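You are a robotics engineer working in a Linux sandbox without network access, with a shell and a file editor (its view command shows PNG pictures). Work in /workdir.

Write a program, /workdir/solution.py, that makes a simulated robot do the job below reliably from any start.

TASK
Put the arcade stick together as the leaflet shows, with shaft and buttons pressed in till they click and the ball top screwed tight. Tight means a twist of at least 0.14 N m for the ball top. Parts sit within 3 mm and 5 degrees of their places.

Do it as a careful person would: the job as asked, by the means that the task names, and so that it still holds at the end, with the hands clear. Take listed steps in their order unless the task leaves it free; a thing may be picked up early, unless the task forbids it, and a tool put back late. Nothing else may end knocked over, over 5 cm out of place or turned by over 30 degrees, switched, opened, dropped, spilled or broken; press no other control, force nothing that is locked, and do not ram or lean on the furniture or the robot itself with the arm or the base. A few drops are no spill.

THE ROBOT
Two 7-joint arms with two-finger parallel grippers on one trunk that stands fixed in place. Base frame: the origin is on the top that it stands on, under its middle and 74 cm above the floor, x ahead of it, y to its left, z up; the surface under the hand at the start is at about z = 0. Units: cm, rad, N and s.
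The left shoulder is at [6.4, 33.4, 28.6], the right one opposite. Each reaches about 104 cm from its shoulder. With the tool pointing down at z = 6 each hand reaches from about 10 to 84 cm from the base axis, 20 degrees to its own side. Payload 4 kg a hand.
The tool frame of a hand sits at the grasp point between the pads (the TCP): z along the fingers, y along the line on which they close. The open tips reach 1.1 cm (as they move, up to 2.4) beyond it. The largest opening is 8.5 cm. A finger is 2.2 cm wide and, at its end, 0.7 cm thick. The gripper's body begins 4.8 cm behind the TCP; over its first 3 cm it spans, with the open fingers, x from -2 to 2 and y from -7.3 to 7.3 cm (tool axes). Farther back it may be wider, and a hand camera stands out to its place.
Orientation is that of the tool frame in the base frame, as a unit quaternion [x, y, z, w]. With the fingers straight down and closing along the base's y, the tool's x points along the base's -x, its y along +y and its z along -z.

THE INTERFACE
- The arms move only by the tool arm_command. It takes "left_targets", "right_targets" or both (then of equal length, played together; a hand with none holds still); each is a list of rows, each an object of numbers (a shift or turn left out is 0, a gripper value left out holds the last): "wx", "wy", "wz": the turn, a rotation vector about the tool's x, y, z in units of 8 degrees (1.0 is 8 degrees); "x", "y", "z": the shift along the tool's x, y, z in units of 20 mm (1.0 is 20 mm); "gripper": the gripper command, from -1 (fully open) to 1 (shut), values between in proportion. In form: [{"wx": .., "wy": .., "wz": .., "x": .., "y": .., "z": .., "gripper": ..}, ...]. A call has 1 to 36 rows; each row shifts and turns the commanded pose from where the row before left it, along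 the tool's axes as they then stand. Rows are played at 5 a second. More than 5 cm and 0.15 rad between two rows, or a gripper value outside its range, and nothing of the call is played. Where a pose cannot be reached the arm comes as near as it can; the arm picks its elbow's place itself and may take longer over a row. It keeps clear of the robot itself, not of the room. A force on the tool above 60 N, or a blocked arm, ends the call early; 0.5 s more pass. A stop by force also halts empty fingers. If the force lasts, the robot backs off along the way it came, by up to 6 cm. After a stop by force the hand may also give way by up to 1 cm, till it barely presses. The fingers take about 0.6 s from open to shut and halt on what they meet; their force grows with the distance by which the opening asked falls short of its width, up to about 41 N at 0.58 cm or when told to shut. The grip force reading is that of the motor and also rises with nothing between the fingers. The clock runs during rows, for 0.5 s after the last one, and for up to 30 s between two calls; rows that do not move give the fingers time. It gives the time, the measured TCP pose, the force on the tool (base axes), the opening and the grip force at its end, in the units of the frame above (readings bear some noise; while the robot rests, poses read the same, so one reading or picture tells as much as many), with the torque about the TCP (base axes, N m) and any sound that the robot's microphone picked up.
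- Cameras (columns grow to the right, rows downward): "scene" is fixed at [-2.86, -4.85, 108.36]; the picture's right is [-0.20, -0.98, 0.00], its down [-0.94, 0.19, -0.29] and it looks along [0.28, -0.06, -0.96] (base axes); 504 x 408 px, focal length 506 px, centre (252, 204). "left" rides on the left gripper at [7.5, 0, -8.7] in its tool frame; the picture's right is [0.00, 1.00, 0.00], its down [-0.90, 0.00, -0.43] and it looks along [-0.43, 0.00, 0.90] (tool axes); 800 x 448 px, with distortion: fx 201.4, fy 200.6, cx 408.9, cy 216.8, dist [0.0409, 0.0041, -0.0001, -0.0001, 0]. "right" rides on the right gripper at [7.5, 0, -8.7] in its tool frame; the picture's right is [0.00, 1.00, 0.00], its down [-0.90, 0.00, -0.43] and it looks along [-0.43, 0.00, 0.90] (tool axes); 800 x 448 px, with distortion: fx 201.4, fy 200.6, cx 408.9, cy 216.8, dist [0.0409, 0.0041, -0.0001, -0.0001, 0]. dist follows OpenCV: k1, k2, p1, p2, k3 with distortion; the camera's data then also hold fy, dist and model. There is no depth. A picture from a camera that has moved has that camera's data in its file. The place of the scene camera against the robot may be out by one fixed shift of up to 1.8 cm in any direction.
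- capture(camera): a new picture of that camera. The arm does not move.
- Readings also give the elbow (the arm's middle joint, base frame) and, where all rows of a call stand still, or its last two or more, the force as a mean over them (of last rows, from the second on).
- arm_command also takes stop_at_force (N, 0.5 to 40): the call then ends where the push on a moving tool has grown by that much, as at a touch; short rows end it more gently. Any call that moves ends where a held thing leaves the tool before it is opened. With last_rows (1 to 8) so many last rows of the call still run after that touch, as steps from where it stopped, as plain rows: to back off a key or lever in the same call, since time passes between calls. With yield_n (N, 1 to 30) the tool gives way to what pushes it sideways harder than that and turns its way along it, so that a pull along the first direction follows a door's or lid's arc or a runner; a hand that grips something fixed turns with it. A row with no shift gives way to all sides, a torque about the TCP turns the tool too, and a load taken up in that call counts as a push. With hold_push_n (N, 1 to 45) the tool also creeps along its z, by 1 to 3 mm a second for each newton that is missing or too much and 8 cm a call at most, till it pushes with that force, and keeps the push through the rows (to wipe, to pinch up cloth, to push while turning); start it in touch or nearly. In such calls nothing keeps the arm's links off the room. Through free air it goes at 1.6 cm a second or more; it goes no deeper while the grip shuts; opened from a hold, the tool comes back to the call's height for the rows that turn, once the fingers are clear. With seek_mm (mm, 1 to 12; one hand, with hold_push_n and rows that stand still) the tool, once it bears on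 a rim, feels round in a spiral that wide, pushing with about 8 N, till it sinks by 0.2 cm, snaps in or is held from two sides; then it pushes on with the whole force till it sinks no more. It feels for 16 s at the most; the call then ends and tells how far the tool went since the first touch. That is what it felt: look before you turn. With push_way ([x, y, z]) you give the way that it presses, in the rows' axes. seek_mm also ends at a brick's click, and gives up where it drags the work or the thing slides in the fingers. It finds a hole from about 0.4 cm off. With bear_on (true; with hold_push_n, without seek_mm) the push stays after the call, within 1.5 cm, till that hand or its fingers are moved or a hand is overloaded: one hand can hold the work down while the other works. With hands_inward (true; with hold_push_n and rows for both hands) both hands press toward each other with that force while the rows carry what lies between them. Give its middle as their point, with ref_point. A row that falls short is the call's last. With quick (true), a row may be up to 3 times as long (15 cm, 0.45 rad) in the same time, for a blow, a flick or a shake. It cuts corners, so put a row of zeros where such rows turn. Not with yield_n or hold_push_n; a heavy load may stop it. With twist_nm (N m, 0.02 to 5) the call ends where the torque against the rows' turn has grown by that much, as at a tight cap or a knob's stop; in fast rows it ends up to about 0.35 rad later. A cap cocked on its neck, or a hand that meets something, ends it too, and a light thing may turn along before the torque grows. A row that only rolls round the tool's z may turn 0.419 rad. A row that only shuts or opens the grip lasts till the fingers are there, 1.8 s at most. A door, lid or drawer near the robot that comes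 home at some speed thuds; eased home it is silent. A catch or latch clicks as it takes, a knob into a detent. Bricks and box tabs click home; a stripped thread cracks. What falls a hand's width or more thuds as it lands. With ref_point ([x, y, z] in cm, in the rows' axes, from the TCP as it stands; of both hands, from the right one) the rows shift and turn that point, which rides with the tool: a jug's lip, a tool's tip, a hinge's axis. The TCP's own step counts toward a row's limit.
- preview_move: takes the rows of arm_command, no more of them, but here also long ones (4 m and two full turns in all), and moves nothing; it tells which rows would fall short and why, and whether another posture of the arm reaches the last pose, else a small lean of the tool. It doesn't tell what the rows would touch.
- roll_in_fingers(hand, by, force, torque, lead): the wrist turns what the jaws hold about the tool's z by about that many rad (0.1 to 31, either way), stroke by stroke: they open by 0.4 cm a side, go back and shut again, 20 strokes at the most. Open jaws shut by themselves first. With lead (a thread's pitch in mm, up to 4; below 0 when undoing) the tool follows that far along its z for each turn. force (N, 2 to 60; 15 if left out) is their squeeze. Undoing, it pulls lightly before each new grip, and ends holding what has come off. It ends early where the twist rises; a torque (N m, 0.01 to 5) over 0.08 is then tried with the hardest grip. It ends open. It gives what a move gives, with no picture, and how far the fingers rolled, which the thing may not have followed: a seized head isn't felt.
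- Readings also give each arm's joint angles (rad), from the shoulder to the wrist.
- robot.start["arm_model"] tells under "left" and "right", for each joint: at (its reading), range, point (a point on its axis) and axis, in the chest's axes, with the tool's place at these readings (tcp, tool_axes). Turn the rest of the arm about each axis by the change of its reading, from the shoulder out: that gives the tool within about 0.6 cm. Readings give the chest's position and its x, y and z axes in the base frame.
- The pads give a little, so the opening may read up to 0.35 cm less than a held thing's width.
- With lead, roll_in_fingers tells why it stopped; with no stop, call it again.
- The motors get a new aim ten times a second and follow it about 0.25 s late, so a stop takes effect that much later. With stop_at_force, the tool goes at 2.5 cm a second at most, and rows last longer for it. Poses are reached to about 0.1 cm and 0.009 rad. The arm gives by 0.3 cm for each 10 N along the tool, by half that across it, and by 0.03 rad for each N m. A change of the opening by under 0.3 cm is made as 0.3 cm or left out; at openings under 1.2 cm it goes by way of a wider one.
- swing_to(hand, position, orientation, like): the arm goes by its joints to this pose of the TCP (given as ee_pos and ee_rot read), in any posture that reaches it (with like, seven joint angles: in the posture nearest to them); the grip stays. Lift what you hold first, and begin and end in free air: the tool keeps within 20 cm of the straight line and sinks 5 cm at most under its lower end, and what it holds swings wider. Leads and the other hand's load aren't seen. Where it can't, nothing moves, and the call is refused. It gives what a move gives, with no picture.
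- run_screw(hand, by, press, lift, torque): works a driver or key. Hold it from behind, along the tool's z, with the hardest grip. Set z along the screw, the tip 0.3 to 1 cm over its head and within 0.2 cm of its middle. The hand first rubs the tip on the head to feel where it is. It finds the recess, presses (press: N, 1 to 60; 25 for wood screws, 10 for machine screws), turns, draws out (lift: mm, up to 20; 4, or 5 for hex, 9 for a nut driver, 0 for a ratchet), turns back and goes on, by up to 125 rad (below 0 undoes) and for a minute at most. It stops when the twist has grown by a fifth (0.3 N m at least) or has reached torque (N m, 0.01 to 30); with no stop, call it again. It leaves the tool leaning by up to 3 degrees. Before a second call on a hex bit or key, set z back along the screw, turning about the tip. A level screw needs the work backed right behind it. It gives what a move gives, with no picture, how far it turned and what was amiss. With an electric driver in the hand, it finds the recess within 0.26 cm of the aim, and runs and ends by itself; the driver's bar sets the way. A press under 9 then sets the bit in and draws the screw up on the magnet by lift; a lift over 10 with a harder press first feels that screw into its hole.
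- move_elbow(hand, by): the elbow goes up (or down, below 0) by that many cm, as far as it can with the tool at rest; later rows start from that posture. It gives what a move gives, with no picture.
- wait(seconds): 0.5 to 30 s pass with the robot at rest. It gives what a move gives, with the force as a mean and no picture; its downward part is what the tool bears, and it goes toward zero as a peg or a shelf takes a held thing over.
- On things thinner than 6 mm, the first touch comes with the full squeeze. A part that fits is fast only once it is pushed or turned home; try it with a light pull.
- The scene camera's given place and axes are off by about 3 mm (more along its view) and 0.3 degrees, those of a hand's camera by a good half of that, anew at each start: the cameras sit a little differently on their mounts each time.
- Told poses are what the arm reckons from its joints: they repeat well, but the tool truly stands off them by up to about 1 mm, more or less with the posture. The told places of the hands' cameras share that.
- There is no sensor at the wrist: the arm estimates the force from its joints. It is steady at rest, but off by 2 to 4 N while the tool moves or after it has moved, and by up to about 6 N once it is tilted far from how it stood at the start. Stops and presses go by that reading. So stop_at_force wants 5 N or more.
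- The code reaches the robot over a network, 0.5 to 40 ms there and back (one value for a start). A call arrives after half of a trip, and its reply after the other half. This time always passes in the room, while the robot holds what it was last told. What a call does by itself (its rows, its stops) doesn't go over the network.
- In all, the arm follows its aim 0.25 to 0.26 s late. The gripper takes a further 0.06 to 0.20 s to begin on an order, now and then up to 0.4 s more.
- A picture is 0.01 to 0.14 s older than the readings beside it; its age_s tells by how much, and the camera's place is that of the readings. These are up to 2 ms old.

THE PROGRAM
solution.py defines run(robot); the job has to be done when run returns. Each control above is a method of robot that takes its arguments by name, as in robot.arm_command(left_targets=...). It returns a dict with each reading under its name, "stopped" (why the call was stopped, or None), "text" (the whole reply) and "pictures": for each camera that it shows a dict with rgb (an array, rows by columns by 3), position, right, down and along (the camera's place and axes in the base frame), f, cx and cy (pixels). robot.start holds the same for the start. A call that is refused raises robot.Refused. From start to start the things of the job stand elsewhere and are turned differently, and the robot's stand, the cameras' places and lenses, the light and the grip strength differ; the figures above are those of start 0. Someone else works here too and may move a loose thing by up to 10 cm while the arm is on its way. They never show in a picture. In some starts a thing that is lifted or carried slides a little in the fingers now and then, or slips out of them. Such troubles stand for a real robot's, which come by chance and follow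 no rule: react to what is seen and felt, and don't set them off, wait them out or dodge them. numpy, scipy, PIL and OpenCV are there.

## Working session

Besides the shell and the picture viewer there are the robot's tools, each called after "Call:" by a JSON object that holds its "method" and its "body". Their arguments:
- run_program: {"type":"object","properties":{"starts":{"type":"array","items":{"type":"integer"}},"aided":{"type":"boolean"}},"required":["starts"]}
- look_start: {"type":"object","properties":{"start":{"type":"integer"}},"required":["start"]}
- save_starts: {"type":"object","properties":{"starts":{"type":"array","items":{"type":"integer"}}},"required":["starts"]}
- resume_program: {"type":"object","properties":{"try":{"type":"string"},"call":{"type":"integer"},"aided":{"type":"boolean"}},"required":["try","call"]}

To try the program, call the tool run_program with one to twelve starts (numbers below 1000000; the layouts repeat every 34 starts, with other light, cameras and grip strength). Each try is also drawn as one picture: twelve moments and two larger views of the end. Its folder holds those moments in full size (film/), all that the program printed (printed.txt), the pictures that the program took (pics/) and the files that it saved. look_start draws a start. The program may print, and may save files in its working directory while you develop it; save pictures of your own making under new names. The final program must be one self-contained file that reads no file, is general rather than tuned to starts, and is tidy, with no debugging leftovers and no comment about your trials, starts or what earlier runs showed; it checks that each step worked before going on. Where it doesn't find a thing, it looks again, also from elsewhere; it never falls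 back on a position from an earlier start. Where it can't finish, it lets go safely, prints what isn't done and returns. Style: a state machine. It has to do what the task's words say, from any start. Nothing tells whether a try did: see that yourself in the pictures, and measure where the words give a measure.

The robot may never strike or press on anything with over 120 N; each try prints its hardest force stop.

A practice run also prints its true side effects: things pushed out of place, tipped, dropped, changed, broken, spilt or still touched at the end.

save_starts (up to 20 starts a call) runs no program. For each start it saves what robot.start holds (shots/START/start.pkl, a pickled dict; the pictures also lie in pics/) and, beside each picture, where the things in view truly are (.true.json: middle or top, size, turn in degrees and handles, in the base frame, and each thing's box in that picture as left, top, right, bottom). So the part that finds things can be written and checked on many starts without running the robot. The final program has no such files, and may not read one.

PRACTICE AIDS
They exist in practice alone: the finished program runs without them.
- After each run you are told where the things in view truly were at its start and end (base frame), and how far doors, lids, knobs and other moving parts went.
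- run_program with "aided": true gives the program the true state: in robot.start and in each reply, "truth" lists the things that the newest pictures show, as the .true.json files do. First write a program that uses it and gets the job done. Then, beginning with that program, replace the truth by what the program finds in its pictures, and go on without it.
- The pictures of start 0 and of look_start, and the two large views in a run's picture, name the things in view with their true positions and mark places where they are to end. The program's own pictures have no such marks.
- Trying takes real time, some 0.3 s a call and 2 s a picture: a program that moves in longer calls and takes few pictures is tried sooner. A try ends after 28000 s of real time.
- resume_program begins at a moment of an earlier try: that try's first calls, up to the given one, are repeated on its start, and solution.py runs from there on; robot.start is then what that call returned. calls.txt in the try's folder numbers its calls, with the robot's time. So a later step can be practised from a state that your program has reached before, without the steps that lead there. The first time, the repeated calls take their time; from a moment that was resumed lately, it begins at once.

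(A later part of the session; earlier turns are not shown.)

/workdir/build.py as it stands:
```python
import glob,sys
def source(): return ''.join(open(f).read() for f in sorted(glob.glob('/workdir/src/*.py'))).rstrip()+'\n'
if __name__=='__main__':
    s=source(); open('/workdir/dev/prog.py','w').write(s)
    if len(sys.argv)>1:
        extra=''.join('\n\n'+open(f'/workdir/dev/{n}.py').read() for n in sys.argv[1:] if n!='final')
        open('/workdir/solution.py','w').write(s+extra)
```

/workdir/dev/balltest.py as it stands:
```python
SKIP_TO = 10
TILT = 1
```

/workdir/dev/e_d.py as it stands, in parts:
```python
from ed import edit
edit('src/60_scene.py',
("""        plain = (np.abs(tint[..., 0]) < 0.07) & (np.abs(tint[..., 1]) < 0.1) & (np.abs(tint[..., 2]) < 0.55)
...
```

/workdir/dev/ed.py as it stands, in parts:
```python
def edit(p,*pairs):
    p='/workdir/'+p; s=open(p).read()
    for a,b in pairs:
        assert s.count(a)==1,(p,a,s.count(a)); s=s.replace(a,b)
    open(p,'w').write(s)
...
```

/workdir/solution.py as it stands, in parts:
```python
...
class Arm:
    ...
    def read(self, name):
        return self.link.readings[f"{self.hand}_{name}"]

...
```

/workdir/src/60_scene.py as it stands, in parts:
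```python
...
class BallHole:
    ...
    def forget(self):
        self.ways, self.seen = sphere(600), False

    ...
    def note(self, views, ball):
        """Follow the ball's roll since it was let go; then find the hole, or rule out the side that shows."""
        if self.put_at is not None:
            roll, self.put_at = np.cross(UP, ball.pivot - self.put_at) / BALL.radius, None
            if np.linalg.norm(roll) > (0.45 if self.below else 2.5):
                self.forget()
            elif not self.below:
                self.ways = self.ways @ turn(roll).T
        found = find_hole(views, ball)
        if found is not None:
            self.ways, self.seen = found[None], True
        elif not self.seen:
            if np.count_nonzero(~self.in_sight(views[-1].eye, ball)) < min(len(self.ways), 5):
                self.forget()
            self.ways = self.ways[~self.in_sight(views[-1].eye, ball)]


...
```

Call:
{"method": "run_program", "body": {"starts": [149,3413,3447,3481,3515,3549,3400,3401,3404,3407,3417,3422], "aided": true}}

```text
start 149: the program ran to its end; ended at 529 s after 347 calls; force stops 0; side effects: stick ball is still touched; picture: runs/034_start149/film.png
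truly, at the start (base frame, cm): shaft sleeve middle [46.2, 3.5, 1.9], turned 18.0 degrees; dust collar middle [15.2, 17.8, 0.6], turned -173.0 degrees; large arcade button middle [10.4, -19.4, 1.4], turned -129.0 degrees; large arcade button middle [48.1, -24.7, 1.4], turned 90.0 degrees; large arcade button middle [40.4, -26.0, 1.4], turned -38.0 degrees; large arcade button middle [29.9, -25.7, 1.4], turned 104.0 degrees; large arcade button middle [48.0, -2.2, 1.4], turned -162.0 degrees; large arcade button middle [54.2, -30.5, 1.4], turned -144.0 degrees; large arcade button middle [38.2, -40.5, 1.4], turned -73.0 degrees; large arcade button middle [30.1, -35.4, 1.4], turned -14.0 degrees; small arcade button middle [16.6, 0.2, 1.4], turned -61.0 degrees; small arcade button middle [49.5, 29.3, 1.4], turned 136.0 degrees; lever shaft middle [38.0, 30.9, 4.5], turned 78.0 degrees; ball top middle [27.9, 38.7, 1.6], turned -148.0 degrees; leaflet middle [62.4, -3.5, 13.3], turned -90.0 degrees; arcade stick case middle [33.5, -3.6, 2.9], turned -90.0 degrees
truly, at the end (base frame, cm): shaft sleeve middle [32.3, 5.6, 7.7], turned -14.0 degrees; dust collar middle [32.3, 5.6, 6.4], turned 156.0 degrees; large arcade button middle [10.4, -19.4, 1.4], turned -129.0 degrees; large arcade button middle [48.1, -24.7, 1.4], turned 90.0 degrees; large arcade button middle [40.4, -26.0, 1.4], turned -38.0 degrees; large arcade button middle [29.9, -25.7, 1.4], turned 104.0 degrees; large arcade button middle [48.0, -2.2, 1.4], turned -162.0 degrees; large arcade button middle [54.2, -30.5, 1.4], turned -144.0 degrees; large arcade button middle [38.2, -40.5, 1.4], turned -73.0 degrees; large arcade button middle [30.1, -35.4, 1.4], turned -14.0 degrees; small arcade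 button middle [16.6, 0.2, 1.4], turned -61.0 degrees; lever shaft middle [32.3, 5.6, 7.1], turned 30.0 degrees; ball top middle [32.3, 5.6, 12.0], turned -74.0 degrees; arcade stick case middle [33.5, -3.6, 2.9], turned -90.0 degrees; peg board middle [33.9, 26.2, 1.3], turned -102.0 degrees; leaflet middle [62.4, -3.5, 13.3], turned -90.0 degrees
THREADED i138/139! s138/139! i78/76 s78/74! i78/74! s78/74! i78/74! s78/74! Sur i78/74! s78/74! i46/41 s46/41 i43/16 Thr Thr Thr i44/? s44/? i0/? s0/? i43/? s43/? i43/? s43/? i139/141! s139/141! i44/52 s44/52 i0/12 Thr
fitted 13 sim 529 real 1609 0sur 13set 13cho 13ins 13see 13aim 13cho 13ins 13see 13aim 13cho 13sur 13cho 13ins 13see 13aim 13set 13cho 13ins 13see 13aim 13set 13cho 13ins 13aim 13car 13car 13car 13set 13cho 13ins 13see 13aim 13car 13set 13cho 13ins 13see 13aim 13car 13set 13cho 13ins 13see 13aim 13car 13set 13cho 13ins 13see 1

start 3413: the program ran to its end; ended at 537 s after 333 calls; force stops 0; side effects: stick ball is still touched; picture: runs/034_start3413/film.png
truly, at the start (base frame, cm): shaft sleeve middle [46.2, 3.5, 1.9], turned 18.0 degrees; dust collar middle [15.2, 17.8, 0.6], turned -173.0 degrees; large arcade button middle [10.4, -19.4, 1.4], turned -129.0 degrees; large arcade button middle [48.1, -24.7, 1.4], turned 90.0 degrees; large arcade button middle [40.4, -26.0, 1.4], turned -38.0 degrees; large arcade button middle [29.9, -25.7, 1.4], turned 104.0 degrees; large arcade button middle [48.0, -2.2, 1.4], turned -162.0 degrees; large arcade button middle [54.2, -30.5, 1.4], turned -144.0 degrees; large arcade button middle [38.2, -40.5, 1.4], turned -73.0 degrees; large arcade button middle [30.1, -35.4, 1.4], turned -14.0 degrees; small arcade button middle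 [16.6, 0.2, 1.4], turned -61.0 degrees; small arcade button middle [49.5, 29.3, 1.4], turned 136.0 degrees; lever shaft middle [38.0, 30.9, 4.5], turned 78.0 degrees; ball top middle [27.9, 38.7, 1.6], turned -148.0 degrees; peg board middle [33.9, 26.2, 1.3], turned -102.0 degrees; leaflet middle [62.4, -3.5, 13.3], turned -90.0 degrees
truly, at the end (base frame, cm): shaft sleeve middle [32.3, 5.6, 7.7], turned 2.0 degrees; dust collar middle [32.3, 5.6, 6.4], turned 156.0 degrees; large arcade button middle [13.6, -15.1, 1.4], turned -132.0 degrees; large arcade button middle [48.1, -24.7, 1.4], turned 90.0 degrees; large arcade button middle [40.4, -26.0, 1.4], turned -38.0 degrees; large arcade button middle [29.9, -25.7, 1.4], turned 104.0 degrees; large arcade button middle [48.0, -2.2, 1.4], turned -162.0 degrees; large arcade button middle [54.2, -30.5, 1.4], turned -144.0 degrees; large arcade button middle [38.2, -40.5, 1.4], turned -73.0 degrees; large arcade button middle [30.1, -35.4, 1.4], turned -14.0 degrees; small arcade button middle [16.6, 0.2, 1.4], turned -61.0 degrees; lever shaft middle [32.3, 5.6, 7.1], turned 32.0 degrees; ball top middle [32.3, 5.6, 12.0], turned -118.0 degrees; arcade stick case middle [33.5, -3.6, 2.9], turned -90.0 degrees; peg board middle [33.9, 26.2, 1.3], turned -102.0 degrees; leaflet middle [62.4, -3.5, 13.3], turned -90.0 degrees
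THREADED i138/137! s138/137! i78/77 s78/? i43/? s43/? i46/? s46/? i106/? s106/? i106/? i106/? s106/? i106/? s106/? i106/? s106/? i106/? s106/? i106/? s106/105! i43/47 s43/47 i0/17 Thr
fitted 13 sim 537 real 1543 0sur 13set 13aim 13set 13aim 13set 13aim 13set 13aim 13set 13cho 13ins 13aim 13cho 13ins 13see 13aim 13cho 13ins 13see 13aim 13set 13cho 13ins 13see 13aim 13set 13cho 13ins 13see 13aim 13set 13cho 13ins 13see 13aim 13set 13cho 13ins 13aim

start 3447: the program ran to its end; ended at 225 s after 155 calls; force stops 0; side effects: stick ball is still touched; picture: runs/034_start3447/film.png
truly, at the start (base frame, cm): shaft sleeve middle [46.2, 3.5, 1.9], turned 18.0 degrees; dust collar middle [15.2, 17.8, 0.6], turned -173.0 degrees; large arcade button middle [10.4, -19.4, 1.4], turned -129.0 degrees; large arcade button middle [48.1, -24.7, 1.4], turned 90.0 degrees; large arcade button middle [40.4, -26.0, 1.4], turned -38.0 degrees; large arcade button middle [29.9, -25.7, 1.4], turned 104.0 degrees; large arcade button middle [48.0, -2.2, 1.4], turned -162.0 degrees; large arcade button middle [54.2, -30.5, 1.4], turned -144.0 degrees; large arcade button middle [38.2, -40.5, 1.4], turned -73.0 degrees; large arcade button middle [30.1, -35.4, 1.4], turned -14.0 degrees; small arcade button middle [16.6, 0.2, 1.4], turned -61.0 degrees; small arcade button middle [49.5, 29.3, 1.4], turned 136.0 degrees; lever shaft middle [38.0, 30.9, 4.5], turned 78.0 degrees; ball top middle [27.9, 38.7, 1.6], turned -148.0 degrees; arcade stick case middle [33.5, -3.6, 2.9], turned -90.0 degrees; peg board middle [33.9, 26.2, 1.3], turned -102.0 degrees
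truly, at the end (base frame, cm): shaft sleeve middle [32.3, 5.6, 7.7], turned 3.0 degrees; dust collar middle [32.3, 5.6, 6.4], turned 157.0 degrees; large arcade button middle [1.2, -20.1, 1.4], turned -125.0 degrees; large arcade button middle [48.1, -24.7, 1.4], turned 90.0 degrees; large arcade button middle [40.4, -26.0, 1.4], turned -38.0 degrees; large arcade button middle [29.9, -25.7, 1.4], turned 104.0 degrees; large arcade button middle [48.0, -2.2, 1.4], turned -162.0 degrees; large arcade button middle [54.2, -30.5, 1.4], turned -144.0 degrees; large arcade button middle [38.2, -40.5, 1.4], turned -73.0 degrees; large arcade button middle [30.1, -35.4, 1.4], turned -14.0 degrees; small arcade button middle [16.6, 0.2, 1.4], turned -61.0 degrees; lever shaft middle [32.3, 5.6, 7.1], turned 31.0 degrees; ball top middle [32.3, 5.6, 12.0], turned 32.0 degrees; arcade stick case middle [33.5, -3.6, 2.9], turned -90.0 degrees; peg board middle [33.9, 26.2, 1.3], turned -102.0 degrees; leaflet middle [62.4, -3.5, 13.3], turned -90.0 degrees
THREADED i138/0 i138/137! s138/137! i43/46 s43/46 i0/6 Thr
fitted 13 sim 225 real 687 0sur 13cho 13ins 13aim 13set 13cho 13ins 13aim 13set 13cho 13ins 13aim

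start 3481: the program ran to its end; ended at 348 s after 221 calls; force stops 0; side effects: stick ball is still touched; picture: runs/034_start3481/film.png
truly, at the start (base frame, cm): shaft sleeve middle [46.2, 3.5, 1.9], turned 18.0 degrees; dust collar middle [15.2, 17.8, 0.6], turned -173.0 degrees; large arcade button middle [10.4, -19.4, 1.4], turned -129.0 degrees; large arcade button middle [48.1, -24.7, 1.4], turned 90.0 degrees; large arcade button middle [40.4, -26.0, 1.4], turned -38.0 degrees; large arcade button middle [29.9, -25.7, 1.4], turned 104.0 degrees; large arcade button middle [48.0, -2.2, 1.4], turned -162.0 degrees; large arcade button middle [54.2, -30.5, 1.4], turned -144.0 degrees; large arcade button middle [38.2, -40.5, 1.4], turned -73.0 degrees; large arcade button middle [30.1, -35.4, 1.4], turned -14.0 degrees; small arcade button middle [16.6, 0.2, 1.4], turned -61.0 degrees; small arcade button middle [49.5, 29.3, 1.4], turned 136.0 degrees; lever shaft middle [38.0, 30.9, 4.5], turned 78.0 degrees; ball top middle [27.9, 38.7, 1.6], turned -148.0 degrees; leaflet middle [62.4, -3.5, 13.3], turned -90.0 degrees; arcade stick case middle [33.5, -3.6, 2.9], turned -90.0 degrees
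truly, at the end (base frame, cm): shaft sleeve middle [32.3, 5.6, 7.7], turned 7.0 degrees; dust collar middle [32.3, 5.6, 6.4], turned 153.0 degrees; large arcade button middle [10.4, -19.4, 1.4], turned -129.0 degrees; large arcade button middle [48.1, -24.7, 1.4], turned 90.0 degrees; large arcade button middle [40.4, -26.0, 1.4], turned -38.0 degrees; large arcade button middle [29.9, -25.7, 1.4], turned 104.0 degrees; large arcade button middle [48.0, -2.2, 1.4], turned -162.0 degrees; large arcade button middle [54.2, -30.5, 1.4], turned -144.0 degrees; large arcade button middle [38.2, -40.5, 1.4], turned -73.0 degrees; large arcade button middle [30.1, -35.4, 1.4], turned -14.0 degrees; small arcade button middle [16.6, 0.2, 1.4], turned -61.0 degrees; small arcade button middle [49.5, 29.3, 1.4], turned 136.0 degrees; lever shaft middle [32.3, 5.6, 7.1], turned 33.0 degrees; ball top middle [32.3, 5.6, 12.0], turned 73.0 degrees; arcade stick case middle [33.5, -3.6, 2.9], turned -90.0 degrees; peg board middle [33.9, 26.2, 1.3], turned -102.0 degrees
THREADED i138/139! s138/139! i139/69 i139/? s139/? i139/? s139/? i139/? s139/138! i106/105 s106/106! i43/42 s43/42 i0/7 Thr
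fitted 13 sim 348 real 973 0sur 13set 13cho 13ins 13cho 13ins 13see 13aim 13cho 13ins 13see 13aim 13set 13cho 13ins 13see 13aim 13set 13cho 13ins 13see 13aim 13set 13cho 13ins 13aim

start 3515: the program ran to its end; ended at 335 s after 218 calls; force stops 0; side effects: stick ball is still touched; picture: runs/034_start3515/film.png
truly, at the start (base frame, cm): shaft sleeve middle [46.2, 3.5, 1.9], turned 18.0 degrees; dust collar middle [15.2, 17.8, 0.6], turned -173.0 degrees; large arcade button middle [10.4, -19.4, 1.4], turned -129.0 degrees; large arcade button middle [48.1, -24.7, 1.4], turned 90.0 degrees; large arcade button middle [40.4, -26.0, 1.4], turned -38.0 degrees; large arcade button middle [29.9, -25.7, 1.4], turned 104.0 degrees; large arcade button middle [48.0, -2.2, 1.4], turned -162.0 degrees; large arcade button middle [54.2, -30.5, 1.4], turned -144.0 degrees; large arcade button middle [38.2, -40.5, 1.4], turned -73.0 degrees; large arcade button middle [30.1, -35.4, 1.4], turned -14.0 degrees; small arcade button middle [16.6, 0.2, 1.4], turned -61.0 degrees; small arcade button middle [49.5, 29.3, 1.4], turned 136.0 degrees; lever shaft middle [38.0, 30.9, 4.5], turned 78.0 degrees; ball top middle [27.9, 38.7, 1.6], turned -148.0 degrees; peg board middle [33.9, 26.2, 1.3], turned -102.0 degrees; leaflet middle [62.4, -3.5, 13.3], turned -90.0 degrees
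truly, at the end (base frame, cm): shaft sleeve middle [32.1, 5.7, 7.7], turned 5.0 degrees; dust collar middle [32.1, 5.7, 6.4], turned 150.0 degrees; large arcade button middle [10.4, -19.4, 1.4], turned -129.0 degrees; large arcade button middle [48.1, -24.7, 1.4], turned 90.0 degrees; large arcade button middle [40.4, -26.0, 1.4], turned -38.0 degrees; large arcade button middle [29.9, -25.7, 1.4], turned 104.0 degrees; large arcade button middle [48.0, -2.2, 1.4], turned -162.0 degrees; large arcade button middle [54.2, -30.5, 1.4], turned -144.0 degrees; large arcade button middle [38.2, -40.5, 1.4], turned -73.0 degrees; large arcade button middle [30.1, -35.4, 1.4], turned -14.0 degrees; small arcade button middle [16.6, 0.2, 1.4], turned -61.0 degrees; lever shaft middle [32.1, 5.7, 7.1], turned 35.0 degrees; ball top middle [32.1, 5.7, 12.0], turned 108.0 degrees; arcade stick case middle [33.4, -3.5, 2.9], turned -89.0 degrees; peg board middle [33.9, 26.2, 1.3], turned -102.0 degrees; leaflet middle [62.4, -3.5, 13.3], turned -90.0 degrees
THREADED i138/0 i138/138! s138/138! i139/68 i139/? s139/? i139/? s139/140! i106/105 s106/105! i46/47 s46/47 i0/12 Thr
fitted 13 sim 335 real 923 0sur 13aim 13cho 13ins 13aim 13set 13cho 13ins 13cho 13ins 13aim 13cho 13ins 13see 13aim 13set 13cho 13ins 13see 13aim 13set 13cho 13ins 13see 13aim 13set 13cho 13ins 13aim

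start 3549: the program ran to its end; ended at 266 s after 167 calls; force stops 0; side effects: stick ball is still touched; picture: runs/034_start3549/film.png
truly, at the start (base frame, cm): shaft sleeve middle [46.2, 3.5, 1.9], turned 18.0 degrees; dust collar middle [15.2, 17.8, 0.6], turned -173.0 degrees; large arcade button middle [10.4, -19.4, 1.4], turned -129.0 degrees; large arcade button middle [48.1, -24.7, 1.4], turned 90.0 degrees; large arcade button middle [40.4, -26.0, 1.4], turned -38.0 degrees; large arcade button middle [29.9, -25.7, 1.4], turned 104.0 degrees; large arcade button middle [48.0, -2.2, 1.4], turned -162.0 degrees; large arcade button middle [54.2, -30.5, 1.4], turned -144.0 degrees; large arcade button middle [38.2, -40.5, 1.4], turned -73.0 degrees; large arcade button middle [30.1, -35.4, 1.4], turned -14.0 degrees; small arcade button middle [16.6, 0.2, 1.4], turned -61.0 degrees; small arcade button middle [49.5, 29.3, 1.4], turned 136.0 degrees; lever shaft middle [38.0, 30.9, 4.5], turned 78.0 degrees; ball top middle [27.9, 38.7, 1.6], turned -148.0 degrees; leaflet middle [62.4, -3.5, 13.3], turned -90.0 degrees; arcade stick case middle [33.5, -3.6, 2.9], turned -90.0 degrees
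truly, at the end (base frame, cm): shaft sleeve middle [32.3, 5.6, 7.7], turned 6.0 degrees; dust collar middle [32.3, 5.7, 6.4], turned 150.0 degrees; large arcade button middle [10.4, -19.4, 1.4], turned -129.0 degrees; large arcade button middle [48.1, -24.7, 1.4], turned 90.0 degrees; large arcade button middle [40.4, -26.0, 1.4], turned -38.0 degrees; large arcade button middle [29.9, -25.7, 1.4], turned 104.0 degrees; large arcade button middle [48.0, -2.2, 1.4], turned -162.0 degrees; large arcade button middle [54.2, -30.5, 1.4], turned -144.0 degrees; large arcade button middle [38.2, -40.5, 1.4], turned -73.0 degrees; large arcade button middle [30.1, -35.4, 1.4], turned -14.0 degrees; small arcade button middle [16.6, 0.2, 1.4], turned -61.0 degrees; small arcade button middle [49.5, 29.3, 1.4], turned 136.0 degrees; lever shaft middle [32.3, 5.6, 7.1], turned 34.0 degrees; ball top middle [32.3, 5.6, 12.0], turned -65.0 degrees; arcade stick case middle [33.5, -3.6, 2.9], turned -90.0 degrees; peg board middle [33.9, 26.2, 1.3], turned -102.0 degrees
THREADED i138/139! s138/139! i78/79 s78/76! i46/48 s46/48 i0/0 Thr
fitted 13 sim 266 real 860 0sur 13set 13set 13set

start 3400: the program ran to its end; ended at 371 s after 254 calls; force stops 0; side effects: stick ball is still touched; picture: runs/034_start3400/film.png
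truly, at the start (base frame, cm): shaft sleeve middle [48.8, -8.3, 1.9], turned -121.0 degrees; dust collar middle [20.0, 20.4, 0.6], turned 111.0 degrees; large arcade button middle [52.0, -43.0, 1.4], turned 36.0 degrees; large arcade button middle [15.6, -36.2, 1.4], turned 90.0 degrees; large arcade button middle [48.6, -31.8, 1.4], turned -52.0 degrees; large arcade button middle [36.2, -28.2, 1.4], turned -134.0 degrees; large arcade button middle [41.9, -44.7, 1.4], turned 118.0 degrees; large arcade button middle [18.6, -46.5, 1.4], turned 55.0 degrees; large arcade button middle [16.2, -3.3, 1.4], turned -51.0 degrees; large arcade button middle [28.7, -36.2, 1.4], turned -113.0 degrees; small arcade button middle [47.8, 24.6, 1.4], turned 87.0 degrees; small arcade button middle [47.5, 14.4, 1.4], turned -98.0 degrees; lever shaft middle [41.7, 29.6, 4.5], turned 91.0 degrees; ball top middle [30.7, 16.2, 1.7], turned -34.0 degrees; leaflet middle [62.5, -2.9, 13.3], turned -89.0 degrees; arcade stick case middle [33.5, -3.6, 2.9], turned -90.0 degrees
truly, at the end (base frame, cm): shaft sleeve middle [32.3, 5.6, 7.7], turned -123.0 degrees; dust collar middle [32.2, 5.6, 6.4], turned 95.0 degrees; large arcade button middle [52.0, -43.0, 1.4], turned 36.0 degrees; large arcade button middle [15.6, -36.2, 1.4], turned 90.0 degrees; large arcade button middle [48.6, -31.8, 1.4], turned -52.0 degrees; large arcade button middle [36.2, -28.2, 1.4], turned -134.0 degrees; large arcade button middle [41.9, -44.7, 1.4], turned 118.0 degrees; large arcade button middle [18.6, -46.5, 1.4], turned 55.0 degrees; large arcade button middle [16.2, -3.3, 1.4], turned -51.0 degrees; large arcade button middle [28.7, -36.2, 1.4], turned -113.0 degrees; small arcade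 button middle [47.8, 24.6, 1.4], turned 87.0 degrees; small arcade button middle [47.5, 14.4, 1.4], turned -98.0 degrees; lever shaft middle [32.3, 5.6, 7.1], turned 43.0 degrees; ball top middle [32.3, 5.6, 12.0], turned 105.0 degrees; arcade stick case middle [33.5, -3.6, 2.9], turned -90.0 degrees; peg board middle [38.8, 24.1, 1.3], turned -89.0 degrees
THREADED i0/0 fake i43/0 Thr Thr Thr i46/? s46/? i43/? s43/? i139/139! s139/139! i43/45 s43/45 i0/0 Thr
fitted 13 sim 372 real 1111 0sur 13set 13car 13ali 13ins 13thr 13car 13set 13car 13set 13car 13set 13car 13set 13car 13set 13car

start 3401: the program ran to its end; ended at 340 s after 229 calls; force stops 0; side effects: stick ball is still touched; picture: runs/034_start3401/film.png
truly, at the start (base frame, cm): shaft sleeve middle [46.4, 13.1, 1.9], turned 41.0 degrees; dust collar middle [50.1, 21.8, 0.6], turned 151.0 degrees; large arcade button middle [35.9, -45.4, 1.4], turned -162.0 degrees; large arcade button middle [25.3, -36.7, 1.4], turned -150.0 degrees; large arcade button middle [15.8, -37.6, 1.4], turned -116.0 degrees; large arcade button middle [44.2, -49.3, 1.4], turned 71.0 degrees; large arcade button middle [25.9, -48.3, 1.4], turned -24.0 degrees; large arcade button middle [52.9, -34.1, 1.4], turned 146.0 degrees; large arcade button middle [17.7, -14.1, 1.4], turned -68.0 degrees; large arcade button middle [46.5, -33.4, 1.4], turned 120.0 degrees; small arcade button middle [12.6, -2.5, 1.4], turned -134.0 degrees; small arcade button middle [25.7, 16.4, 1.4], turned 161.0 degrees; lever shaft middle [40.4, 22.5, 4.5], turned 84.0 degrees; ball top middle [32.5, 15.0, 2.7], turned -68.0 degrees; leaflet middle [62.9, -8.0, 13.3], turned -90.0 degrees; arcade stick case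 middle [33.5, -13.6, 2.9], turned -90.0 degrees
truly, at the end (base frame, cm): shaft sleeve middle [32.3, -4.5, 7.7], turned 10.0 degrees; dust collar middle [32.3, -4.5, 6.4], turned 108.0 degrees; large arcade button middle [35.9, -45.4, 1.4], turned -162.0 degrees; large arcade button middle [25.3, -36.7, 1.4], turned -150.0 degrees; large arcade button middle [15.8, -37.6, 1.4], turned -116.0 degrees; large arcade button middle [25.9, -48.3, 1.4], turned -24.0 degrees; large arcade button middle [52.9, -34.1, 1.4], turned 146.0 degrees; large arcade button middle [17.7, -14.1, 1.4], turned -68.0 degrees; large arcade button middle [46.5, -33.4, 1.4], turned 120.0 degrees; small arcade button middle [12.6, -2.5, 1.4], turned -134.0 degrees; small arcade button middle [25.7, 16.4, 1.4], turned 161.0 degrees; lever shaft middle [32.3, -4.5, 7.1], turned 68.0 degrees; ball top middle [32.3, -4.5, 12.0], turned 172.0 degrees; arcade stick case middle [33.5, -13.7, 2.9], turned -90.0 degrees; peg board middle [36.8, 17.3, 1.3], turned -96.0 degrees; leaflet middle [62.9, -8.0, 13.3], turned -90.0 degrees
THREADED i0/0 i0/0 fake i46/0 Thr Thr Thr i46/? s46/? i106/? s106/? i0/2 Thr
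fitted 13 sim 340 real 1074 0sur 13cho 13ins 13aim 13set 13cho 13ins 13aim 13car 13ali 13ins 13thr 13car 13set 13cho 13ins 13aim 13car 13set 13cho 13ins 13aim 13aim 13car 13set 13cho 13ins 13aim 13car

start 3404: the program ran to its end; ended at 826 s after 531 calls; force stops 0; side effects: stick ball is still touched; picture: runs/034_start3404/film.png
truly, at the start (base frame, cm): shaft sleeve middle [20.0, 20.8, 1.9], turned -68.0 degrees; dust collar middle [46.5, 27.8, 0.6], turned 169.0 degrees; large arcade button middle [3.8, -21.0, 1.4], turned 179.0 degrees; large arcade button middle [44.6, -27.5, 1.4], turned 170.0 degrees; large arcade button middle [43.7, -10.1, 1.4], turned -23.0 degrees; large arcade button middle [33.1, -28.0, 1.4], turned -117.0 degrees; large arcade button middle [40.2, -36.4, 1.4], turned 84.0 degrees; large arcade button middle [35.5, -19.9, 1.4], turned -128.0 degrees; large arcade button middle [7.5, -14.4, 1.4], turned 55.0 degrees; large arcade button middle [16.6, -27.4, 1.4], turned -146.0 degrees; small arcade button middle [18.2, 41.4, 1.4], turned -120.0 degrees; small arcade button middle [14.8, 1.3, 1.4], turned -22.0 degrees; lever shaft middle [35.1, 39.5, 4.5], turned 95.0 degrees; ball top middle [4.7, 10.3, 1.7], turned -150.0 degrees; leaflet middle [57.4, 1.4, 13.3], turned -90.0 degrees; arcade stick case middle [28.5, 1.4, 2.9], turned -90.0 degrees
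truly, at the end (base frame, cm): shaft sleeve middle [27.3, 10.6, 7.7], turned -92.0 degrees; dust collar middle [27.4, 10.7, 6.4], turned 123.0 degrees; large arcade button middle [3.8, -21.0, 1.4], turned 179.0 degrees; large arcade button middle [44.6, -27.5, 1.4], turned 170.0 degrees; large arcade button middle [43.7, -10.1, 1.4], turned -23.0 degrees; large arcade button middle [33.1, -28.0, 1.4], turned -117.0 degrees; large arcade button middle [40.2, -36.4, 1.4], turned 84.0 degrees; large arcade button middle [35.5, -19.9, 1.4], turned -128.0 degrees; large arcade button middle [7.5, -14.4, 1.4], turned 55.0 degrees; large arcade button middle [16.6, -27.4, 1.4], turned -146.0 degrees; small arcade button middle [18.2, 41.4, 1.4], turned -120.0 degrees; small arcade button middle [14.8, 1.3, 1.4], turned -22.0 degrees; ball top middle [27.3, 10.6, 12.0], turned 40.0 degrees; arcade stick case middle [28.5, 1.4, 2.9], turned -90.0 degrees; peg board middle [32.6, 33.8, 1.3], turned -85.0 degrees; leaflet middle [57.4, 1.4, 13.3], turned -90.0 degrees
THREADED i0/0 i0/0 i0/0 Rec i0/0 Rec i0/0 Rec i0/0 fake i43/0 Thr Thr Thr i46/? s46/? i78/? s78/74! i43/19 Thr Thr Thr i46/? s46/? i0/? s0/? i43/? s43/? i139/145! s139/145! i106/95 s106/95 i43/20 Thr Thr Thr i46/? s46/? i44/? s44/? i83/? s83/? i78/? s78/? i78/? s78/73! i43/36 s43/36 i0/1 Thr
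fitted 13 sim 826 real 2463 0sur 13aim 13cho 13ins 13aim 13cho 13ins 13rec 13cho 13ins 13rec 13cho 13ins 13rec 13cho 13ins 13aim 13set 13cho 13ins 13aim 13car 13ali 13ins 13thr 13car 13set 13cho 13ins 13aim 13car 13set 13cho 13ins 13aim 13car 13set 13cho 13ins 13aim 13car 13car 13car 13ali 13ins 13thr 13car 13set 13cho 13ins 1

start 3407: the program ran to its end; ended at 346 s after 234 calls; force stops 0; side effects: stick ball is still touched; picture: runs/034_start3407/film.png
truly, at the start (base frame, cm): shaft sleeve middle [2.5, 8.0, 2.9], turned -55.0 degrees; dust collar middle [-5.8, 18.5, 1.6], turned -99.0 degrees; large arcade button middle [12.7, -24.8, 1.4], turned -57.0 degrees; large arcade button middle [27.8, -39.1, 1.4], turned -138.0 degrees; large arcade button middle [50.3, -33.1, 1.4], turned -26.0 degrees; large arcade button middle [37.2, -26.6, 1.4], turned -105.0 degrees; large arcade button middle [47.1, -13.8, 1.4], turned 74.0 degrees; large arcade button middle [51.4, -22.9, 1.4], turned -40.0 degrees; large arcade button middle [38.7, -48.6, 1.4], turned 27.0 degrees; large arcade button middle [43.0, -18.7, 1.4], turned -55.0 degrees; small arcade button middle [10.9, -13.2, 1.4], turned -99.0 degrees; small arcade button middle [19.8, 19.7, 1.4], turned -171.0 degrees; lever shaft middle [0.9, 21.8, 4.5], turned 133.0 degrees; ball top middle [5.7, 14.5, 2.7], turned 53.0 degrees; leaflet middle [50.2, 6.1, 13.3], turned -45.0 degrees; arcade stick case middle [26.2, -7.1, 2.9], turned -45.0 degrees
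truly, at the end (base frame, cm): shaft sleeve middle [18.9, -1.5, 7.7], turned -84.0 degrees; dust collar middle [19.0, -1.5, 6.4], turned -143.0 degrees; large arcade button middle [12.7, -24.8, 1.4], turned -57.0 degrees; large arcade button middle [37.2, -26.6, 1.4], turned -105.0 degrees; large arcade button middle [38.7, -48.6, 1.4], turned 27.0 degrees; small arcade button middle [10.9, -13.2, 1.4], turned -99.0 degrees; small arcade button middle [19.8, 19.7, 1.4], turned -171.0 degrees; lever shaft middle [18.9, -1.5, 7.1], turned -169.0 degrees; ball top middle [18.9, -1.5, 12.0], turned -99.0 degrees; arcade stick case middle [26.3, -7.2, 2.9], turned -45.0 degrees; peg board middle [2.4, 15.7, 1.3], turned -47.0 degrees; leaflet middle [50.2, 6.1, 13.3], turned -45.0 degrees
THREADED i0/0 i0/0 i0/0 fake i43/0 Thr Thr Thr i46/? s46/? i106/106! s106/106! i0/5 Thr
fitted 13 sim 346 real 1054 0sur 13cho 13ins 13aim 13cho 13ins 13aim 13set 13cho 13ins 13aim 13car 13ali 13ins 13thr 13car 13set 13cho 13ins 13aim 13car 13set 13cho 13ins 13aim 13car 13set 13cho 13ins 13aim 13car

start 3417: the program ran to its end; ended at 464 s after 282 calls; force stops 0; side effects: stick ball is still touched; picture: runs/034_start3417/film.png
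truly, at the start (base frame, cm): shaft sleeve middle [38.9, -18.3, 1.9], turned 53.0 degrees; dust collar middle [15.4, 9.3, 1.4], turned -130.0 degrees; large arcade button middle [35.7, -34.6, 1.4], turned -110.0 degrees; large arcade button middle [30.7, -44.6, 1.4], turned -111.0 degrees; large arcade button middle [38.6, -58.6, 1.4], turned 177.0 degrees; large arcade button middle [-0.9, -42.5, 1.4], turned 71.0 degrees; large arcade button middle [23.7, -35.5, 1.4], turned 51.0 degrees; large arcade button middle [14.0, -37.7, 1.4], turned -179.0 degrees; large arcade button middle [6.7, -21.9, 1.4], turned -54.0 degrees; large arcade button middle [41.9, -51.3, 1.4], turned -30.0 degrees; small arcade button middle [32.2, 8.2, 1.4], turned 145.0 degrees; small arcade button middle [11.7, 23.5, 1.4], turned 54.0 degrees; lever shaft middle [23.7, 20.9, 4.5], turned 93.0 degrees; ball top middle [35.0, 14.9, 1.7], turned -171.0 degrees; leaflet middle [51.9, -19.8, 13.3], turned -91.0 degrees; arcade stick case middle [23.5, -13.6, 2.9], turned -90.0 degrees
truly, at the end (base frame, cm): shaft sleeve middle [22.3, -4.4, 7.7], turned 29.0 degrees; dust collar middle [22.4, -4.3, 6.4], turned 172.0 degrees; large arcade button middle [35.7, -34.6, 1.4], turned -110.0 degrees; large arcade button middle [30.7, -44.6, 1.4], turned -111.0 degrees; large arcade button middle [38.6, -58.6, 1.4], turned 177.0 degrees; large arcade button middle [-0.9, -42.5, 1.4], turned 71.0 degrees; large arcade button middle [23.7, -35.5, 1.4], turned 51.0 degrees; large arcade button middle [14.0, -37.7, 1.4], turned -179.0 degrees; large arcade button middle [6.7, -21.9, 1.4], turned -54.0 degrees; large arcade button middle [41.9, -51.3, 1.4], turned -30.0 degrees; small arcade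 button middle [32.2, 8.2, 1.4], turned 145.0 degrees; small arcade button middle [11.7, 23.5, 1.4], turned 54.0 degrees; lever shaft middle [22.3, -4.4, 7.1], turned 77.0 degrees; ball top middle [22.3, -4.4, 12.0], turned -83.0 degrees; arcade stick case middle [23.5, -13.6, 2.9], turned -90.0 degrees; peg board middle [21.1, 15.3, 1.3], turned -87.0 degrees
THREADED i0/0 fake i46/0 Thr Thr Thr i46/? s46/? i78/? s78/? i139/139! s139/139! i138/135 s138/138! i139/142! s139/142! i106/111 s106/111 i43/41 s43/41 i0/0 Thr
fitted 13 sim 464 real 1488 0sur 12aim 13set 13car 13ali 13ins 13thr 13car 13set 13car 13set 13car 13set 13car 13set 13car 13set 13car 13set 13car 13set 13car 13set 13car

start 3422: the program ran to its end; ended at 429 s after 295 calls; force stops 0; side effects: stick ball is still touched; picture: runs/034_start3422/film.png
truly, at the start (base frame, cm): shaft sleeve middle [5.5, 22.5, 1.9], turned -2.0 degrees; dust collar middle [37.8, -0.7, 0.6], turned 68.0 degrees; large arcade button middle [12.9, -50.4, 1.4], turned -131.0 degrees; large arcade button middle [28.5, -23.5, 1.4], turned -116.0 degrees; large arcade button middle [19.1, -30.8, 1.4], turned -116.0 degrees; large arcade button middle [32.2, -32.1, 1.4], turned -131.0 degrees; large arcade button middle [25.6, -38.3, 1.4], turned 33.0 degrees; large arcade button middle [-2.6, -24.6, 1.4], turned -42.0 degrees; large arcade button middle [35.5, -22.4, 1.4], turned -113.0 degrees; large arcade button middle [41.8, -31.7, 1.4], turned -81.0 degrees; small arcade button middle [38.9, 18.5, 1.4], turned -173.0 degrees; lever shaft middle [30.8, 31.4, 4.5], turned 99.0 degrees; ball top middle [-0.9, 19.8, 1.7], turned -79.0 degrees; leaflet middle [52.4, -3.6, 13.3], turned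 -90.0 degrees; arcade stick case middle [23.5, -3.6, 2.9], turned -90.0 degrees; peg board middle [28.7, 25.5, 1.3], turned -81.0 degrees
truly, at the end (base frame, cm): shaft sleeve middle [22.2, 5.7, 7.7], turned 24.0 degrees; dust collar middle [22.1, 5.7, 6.4], turned 85.0 degrees; large arcade button middle [12.9, -50.4, 1.4], turned -131.0 degrees; large arcade button middle [28.5, -23.5, 1.4], turned -116.0 degrees; large arcade button middle [19.1, -30.8, 1.4], turned -116.0 degrees; large arcade button middle [32.2, -32.1, 1.4], turned -131.0 degrees; large arcade button middle [25.6, -38.3, 1.4], turned 33.0 degrees; large arcade button middle [-2.6, -24.6, 1.4], turned -42.0 degrees; large arcade button middle [35.5, -22.4, 1.4], turned -113.0 degrees; large arcade button middle [41.8, -31.7, 1.4], turned -81.0 degrees; small arcade button middle [8.6, -3.9, 1.4], turned -15.0 degrees; small arcade button middle [38.9, 18.5, 1.4], turned -173.0 degrees; lever shaft middle [22.2, 5.7, 7.1], turned 37.0 degrees; ball top middle [22.2, 5.7, 12.0], turned -99.0 degrees; arcade stick case middle [23.4, -3.5, 2.9], turned -90.0 degrees; peg board middle [28.7, 25.5, 1.3], turned -81.0 degrees
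THREADED i0/0 fake i46/0 Thr Thr Thr i46/? s46/? i46/? s46/? i78/? s78/? i106/? s106/? i78/75 s78/75 i43/45 s43/45 i0/0 Thr
fitted 13 sim 429 real 1341 0sur 11set 13set 13car 13ali 13ins 13thr 13car 13set 13car 13set 13car 13set 13car 13set 13aim 13aim 13aim 13car 13set 13aim 13car 13set 13aim 13car 13set 13aim 13car
```

```bash
cd /workdir && python build.py final && cat > dev/turns.py <<'E'
import re,sys
for run in sys.argv[1:]:
    L=open(f'/workdir/runs/{run}/log.txt').read().split('\n'); out=[]; st=''; grip=''; last=None; n=0
    for l in L:
        m=re.match(r'([A-Z_]+) step (\d+)',l)
        if m:
            if st=='SET_DOWN' and k==13: out.append(f'{grip} -> {last}')
            if st=='SEEK_HOLE': out[-1:]=[ (out[-1] if out else '')+f' v{n}']
            st,k,n=m[1],int(m[2]),0; continue
        m=re.match(r'    grip (\w)\w+ cost (\S+) p\[(.*?)\] yp\[(.*?)\]',l)
        if m: grip=f"{m[1]} c{m[2]} ({','.join('%.0f'%float(x) for x in m[3].split()[:2])}) p{float(m[4].split()[1]):.0f}"
        m=re.match(r'  \d+ \S+ arm_ \w n\d+ p\[(.*?)\] y(\S+?)/(\S+?)/',l)
        if m: last=f"({','.join('%.0f'%float(x) for x in m[1].split()[:2])}) p{float(m[3]):.0f}"
        n+='capture' in l
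    print(run[9:],' | '.join(out))
E
python dev/turns.py 034_start149 034_start3413 034_start3404 034_start3417 034_start3422 034_start3481; grep -n "def pose_costs" -B16 -A22 solution.py
```

```text
149  v0 | l c31.2 (28,39) p-20 -> (45,43) p40 v1 v0 v0 v0 | l c22.1 (44,44) p0 -> (10,-10) p45 v0 | l c10.7 (9,-10) p0 -> (13,-10) p25 | l c0.2 (11,-10) p0 -> (10,-10) p-0 v2 | l c37.8 (10,-10) p-10 -> (9,-10) p30 v1 | l c33.4 (9,-11) p0 -> (9,-10) p25 v1 | l c29.2 (9,-10) p0 -> (36,42) p20 v2 | l c28.7 (37,40) p-45 -> (10,-10) p50 v0 | l c31.4 (10,-10) p-45 -> (10,-11) p50 v0 | l c11.0 (9,-11) p0 -> (10,-10) p40
3413  v0 | l c31.4 (28,39) p-20 -> (9,-10) p50 v1 | l c38.7 (8,-10) p0 -> (10,-10) p45 v1 | l c34.3 (8,-10) p0 -> (45,21) p35 v3 | l c32.2 (46,23) p-45 -> (10,-10) p50 v1 | l c24.5 (9,-11) p0 -> (46,21) p30 v2 v3 v2 | l c39.5 (47,25) p-45 -> (45,20) p45 v2 | l c33.3 (44,18) p-20 -> (45,43) p40 v1 | l c27.8 (44,44) p0 -> (25,43) p-45 v0 | l c20.8 (24,43) p-10 -> (45,42) p-40
3404 r c7.2 (5,10) p0 -> (38,-45) p25 | r c0.8 (37,-45) p0 -> (37,-45) p0 v2 | r c38.0 (37,-45) p-15 -> (38,-45) p20 v2 | r c14.9 (37,-45) p-10 -> (10,20) p45 | r c3.6 (9,20) p0 -> (38,-45) p-0 v2 | r c38.2 (37,-45) p-15 -> (9,18) p30 v2 | r c35.7 (8,19) p-15 -> (37,-46) p25 v1 | r c29.4 (37,-46) p0 -> (38,-44) p25 v0 | r c32.8 (37,-46) p0 -> (38,-44) p25 v0 | r c15.0 (38,-43) p-35 -> (13,20) p40 | r c3.0 (12,19) p0 -> (37,-45) p0 v2 | r c36.9 (37,-46) p20 -> (22,-44) p-45 v1 | r c32.6 (21,-45) p-15 -> (22,-45) p-45 v1 | r c28.8 (21,-45) p-15 -> (29,-45) p-20 v1 | r c29.8 (29,-45) p5 -> (38,-44) p20 v1 | r c21.8 (39,-45) p0 -> (32,-45) p-24 v0 | r c12.3 (32,-45) p-5 -> (38,-45) p-40
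3417 r c0.2 (35,15) p0 -> (30,-60) p30 | r c0.6 (30,-59) p0 -> (30,-60) p1 v2 | r c37.1 (30,-60) p-20 -> (31,-60) p30 v2 | r c33.2 (32,-59) p-45 -> (31,-59) p30 v0 | r c31.3 (31,-59) p-35 -> (31,-57) p30 v1 | r c29.5 (34,-56) p-35 -> (31,-59) p30 v0 | r c30.9 (34,-57) p-35 -> (31,-59) p30 v0 | r c24.1 (33,-59) p-35 -> (30,-60) p30 v0 | r c5.2 (32,-59) p-40 -> (30,-60) p2
3422 l c12.8 (-1,19) p-20 -> (35,42) p14 | l c1.1 (36,42) p0 -> (35,42) p0 v2 | l c38.9 (35,43) p-15 -> (35,42) p20 v2 | l c32.7 (36,40) p-45 -> (36,41) p20 v2 | l c27.4 (36,40) p-45 -> (35,42) p20 v1 | l c27.8 (35,43) p0 -> (35,41) p20 v0 | l c13.4 (36,41) p-20 -> (35,42) p20 v0 | l c4.5 (36,41) p-45 -> (35,43) p0
3481  v0 | l c30.9 (28,39) p-20 -> (9,-10) p50 v3 v3 v1 | l c36.0 (6,-10) p0 -> (48,43) p50 v1 | l c27.7 (47,45) p10 -> (25,43) p-45 v0 | l c13.8 (24,43) p-10 -> (48,42) p-45
1243-    links = SHOULDERS[hand] + np.array([0.7 * elbow] + [elbow + t * (wrist - elbow) for t in span(0, 1, 0.2)])
1244-    from_mast = np.hypot(links[..., 0] - MAST_AXIS[0] - MAST_AXIS[1] * links[..., 2], links[..., 1]).min(0)
1245-    return np.max([np.abs(distance - 48.5) / 23, 9.5 / from_mast, 13.5 / from_other_arm(hand, pose),
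1246-                   -np.sign(SHOULDERS[hand][1]) * pose.p[..., 1] / 29,
1247-                   np.abs(np.arctan2(outward[..., 1], outward[..., 0])) / 2.6,
1248-                   np.abs(angle_between(forearm, pose.R[..., 2]) - 1.08) / 0.86,
1249-                   angle_between(hinge, np.cross(UP, outward)) / 1.3,
1250-                   angle_between(hinge, -pose.R[..., 1]) / most_twist], 0)
1251-
1252-
1253-def hand_points(*gaps):
1254-    """The pads and the rest of the hand at some openings."""
1255-    pads, links = zip(*map(finger_blocks, gaps))
1256-    return np.concatenate(sum(pads, [])), np.concatenate(sum(links, [HAND_BODY]))
1257-
1258-
1259:def pose_costs(hand, poses, gaps, heights, most_twist=2.7):
1260-    """How awkward and how cramped each of a row of poses is; infinite where it won't do."""
1261-    worst = np.maximum(strain(hand, poses, most_twist), strain(hand, raised(poses, LOOK_HEIGHT), most_twist))
1262-    costs = np.where(worst < 1, 1.2 * worst ** 4, np.inf)
1263-    costs += 0.3 * np.maximum(22 - from_other_arm(hand, poses), 0)
1264-    pads, rest = hand_points(*gaps)
1265-    for points, margin, room, cost in ((pads, 0.2, 0.15, np.inf), (rest, 0.8, 0.4, np.inf), (pads, 0.6, 0.15, 2.0),
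1266-                                       (pads, 1.2, 0.15, 0.6), (rest, 2.0, 0.8, 1.0)):
1267-        left = np.flatnonzero(np.isfinite(costs))
1268-        costs[left[heights.room(carried(points, Pose(poses.p[left], poses.R[left])), margin) < room]] += cost
1269-    for pose in heights.shunned:
1270-        alike = np.einsum("nij,ij->n", poses.R, pose.R) > 1 + 2 * np.cos(0.5)
1271-        costs += (np.linalg.norm((poses.p - pose.p)[:, :2], axis=1) < 8) * (2 + 30 * alike)
1272-    return costs
1273-
1274-
1275-def slant(axis):
1276-    """The pitch of the tool at which a held part with this axis stands upright."""
1277-    return np.arctan2(axis[..., 0], -axis[..., 2])
1278-
1279-
1280-def askew(axis):
1281-    """How far from upright a held part with this axis stays when the hand tilts as far as it can."""
```

```bash
cd /workdir && awk '/step 13/{f=1} f' runs/034_start149/log.txt | grep -v "preview\|capture\|arm_ \|fit_case" | sed -n 18,40p | cut -c1-190; echo ====; awk '/step 13/{f=1} f' runs/034_start3404/log.txt | grep -B5 "^RECOVER" | head -22 | cut -c1-250
```

```text
AIM step 13 call 117 t=158
    identify: red large button mid[44.18 43.89  1.4 ] ax[-0.  0.  1.] s0.67~ ball top err[-0.02 -0.01 -0.3 ] tilt 78 (0.28s)
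CHOOSE step 13 call 120 t=162
    grip left cost 4.8 p[ 10.15 -19.53   2.82] yp[0. 0.] open 5.7
INSPECT step 13 call 120 t=162
  123 169.8 move l n0 p[ 10.1  -19.52  12.67] y0.3/-0.1/0.2 F[0 0 2] g5.73 q[ 1.4  0.7 -0.2  1.5  0.2  1.   1.5] {'by': 15} left hand out of reach, approached as far as the arm can: row 1
    identify: red large button mid[ 10.58 -19.37   1.4 ] ax[-0. -0.  1.] s0.67~ large arcade button err[ 0.18  0.03 -0.  ] tilt 0 (0.03s)
SEEK_HOLE step 13 call 124 t=170
AIM step 13 call 124 t=170
    identify: red large button mid[ 10.43 -19.4    1.4 ] ax[ 0. -0.  1.] s0.75~ large arcade button err[ 0.03 -0.    0.  ] tilt 0 (0.03s)
    identify: red large button mid[ 10.43 -19.4    1.4 ] ax[0. 0. 1.] s0.69~ large arcade button err[0.03 0.   0.  ] tilt 0 (0.02s)
CHOOSE step 13 call 127 t=174
    grip right cost 1.7 p[ 37.38 -40.63   2.82] yp[-90.   0.] open 5.7
INSPECT step 13 call 129 t=181
    identify: red ball top mid[ 38.03 -40.72   1.7 ] ax[ 0. -0.  1.] s0.79~ large arcade button err[-0.17 -0.22  0.3 ] tilt 0 (0.03s)
SEEK_HOLE step 13 call 132 t=183
AIM step 13 call 132 t=183
    identify: red large button mid[ 38.1  -40.72   1.4 ] ax[-0. -0.  1.] s0.75~ large arcade button err[-0.1  -0.22  0.  ] tilt 0 (0.03s)
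    identify: red large button mid[ 38.08 -40.71   1.4 ] ax[-0.  0.  1.] s0.66~ large arcade button err[-0.12 -0.21  0.  ] tilt 0 (0.26s)
CHOOSE step 13 call 135 t=187
SURVEY step 13 call 135 t=187
  151 210.7 swin l n0 p[47.   41.99 33.99] y89.8/-0.1/0.1 F[0 1 2] g8.51 q[-0.2  0.3  0.   1.4 -0.   1.4  1.8]  
  152 213.1 swin r n0 p[ 47.   -41.94  33.99] y-89.8/0.0/-0.2 F[ 1 -2 -4] g8.51 q[-0.2  0.3 -0.   1.4  0.   1.4  1.8]  
====
    identify: red large button mid[  3.71 -21.15   1.4 ] ax[ 0. -0.  1.] s0.77~ large arcade button err[-0.09 -0.15 -0.  ] tilt 0 (0.02s)
CHOOSE step 13 call 117 t=149
    grip right cost 1.2 p[ 4.84 10.25  2.82] yp[-90.   0.] open 5.7
INSPECT step 13 call 117 t=149
  118 preview n17 right hand would fall short: row 8, 9, 10, 11, 16, 17 (row 8: the arm would meet the robot's body; short by 4.5 cm and 0.07 rad; another posture of the arm reaches the last pose)
RECOVER step 13 call 118 t=149
  119 153.7 arm_ r n19 p[  3.73 -20.41  16.05] y-90.1/-25.3/0.1 F[-1 -1  2] g5.69 q[ 1.1  0.3 -0.7  2.3  0.1  1.  -0.3] {'stop_at_force': 30} 
CHOOSE step 13 call 119 t=154
    grip right cost 3.3 p[ 4.84 10.25  2.82] yp[-120.    0.] open 5.7
INSPECT step 13 call 119 t=154
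  120 preview n15 right hand would fall short: row 5, 6, 7, 8, 9, 14, 15 (row 5: the arm would meet the robot's body; short by 3.7 cm and 0.087 rad; another posture of the arm reaches the last pose)
RECOVER step 13 call 120 t=154
  121 155.4 arm_ r n4 p[  3.72 -20.46  17.01] y-90.1/-25.3/0.1 F[ 0  0 -1] g5.69 q[ 1.1  0.2 -0.7  2.3  0.1  1.1 -0.2] {'stop_at_force': 30} 
CHOOSE step 13 call 121 t=155
    grip right cost 5.4 p[ 4.84 10.25  2.82] yp[-60.   0.] open 5.7
INSPECT step 13 call 121 t=155
  122 preview n15 right hand would fall short: row 6, 7, 8, 9, 10, 11, 12, 13, 14, 15 (row 6: the arm would meet the robot's body; short by 2.1 cm and 0.052 rad; another posture of the arm reaches the last pose)
RECOVER step 13 call 122 t=155
```

```bash
cd /workdir/dev && python - <<'E'
from ed import *
edit('src/60_scene.py',('''            if np.linalg.norm(roll) > (0.45 if self.below else 2.5):
                self.forget()
            elif not self.below:
''','''            upright = self.known and self.ways[0, 2] < -0.985    # then a short roll is its settling
            if np.linalg.norm(roll) > (0.45 if upright else 2.5):
                self.forget()
            elif not upright:
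'''))
E
OMP_NUM_THREADS=1 timeout 500 python mball.py | awk '{print $2}' | sort | uniq -c; timeout 70 python mock.py 0 13; cd .. && python build.py final && awk 'length>120' solution.py | wc -l; python -m pyflakes solution.py 2>&1 | head; sed -n '/^class BallHole/,/^class Scene/p' solution.py; md5sum solution.py
```

```text
     41 OK
13 OK  14 t547 strain 0.95 cpu 36 [] 0sur 13set 13set 13see 13set 13set 
0
python3.13: No module named pyflakes
class BallHole:
    """The directions from the ball top's centre in which its hole may lie. At first it is taken to be below."""

    def __init__(self):
        self.ways = -UP[None]
        self.seen = False       # since the ball last moved
        self.put_at = None      # where the ball was let go, till it is looked at

    @property
    def known(self):
        return len(self.ways) == 1

    @property
    def below(self):
        """Whether it lies so low that the ball settles onto the flat round it."""
        return self.known and self.ways[0, 2] < -0.94

    @property
    def top(self):
        """The side to be turned up: the one opposite the hole or, till that is found, the one not yet seen."""
        return UP if self.below else -self.ways[0] if self.known else unit(self.ways.mean(0))

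    def forget(self):
        self.ways, self.seen = sphere(600), False

    def put_down(self, turned_by, place):
        self.ways = (-UP[None] if self.below else self.ways) @ turned_by.T
        self.seen, self.put_at = False, place

    def in_sight(self, eye, ball):
        return self.ways @ unit(eye - ball.pivot) > 0.5

    def note(self, views, ball):
        """Follow the ball's roll since it was let go; then find the hole, or rule out the side that shows."""
        if self.put_at is not None:
            roll, self.put_at = np.cross(UP, ball.pivot - self.put_at) / BALL.radius, None
            upright = self.known and self.ways[0, 2] < -0.985    # then a short roll is its settling
            if np.linalg.norm(roll) > (0.45 if upright else 2.5):
                self.forget()
            elif not upright:
                self.ways = self.ways @ turn(roll).T
        found = find_hole(views, ball)
        if found is not None:
            self.ways, self.seen = found[None], True
        elif not self.seen:
            if np.count_nonzero(~self.in_sight(views[-1].eye, ball)) < min(len(self.ways), 5):
                self.forget()
            self.ways = self.ways[~self.in_sight(views[-1].eye, ball)]


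class Scene:
ce8d068a9b2e84ab38ab7b5c5e37890f  solution.py
```

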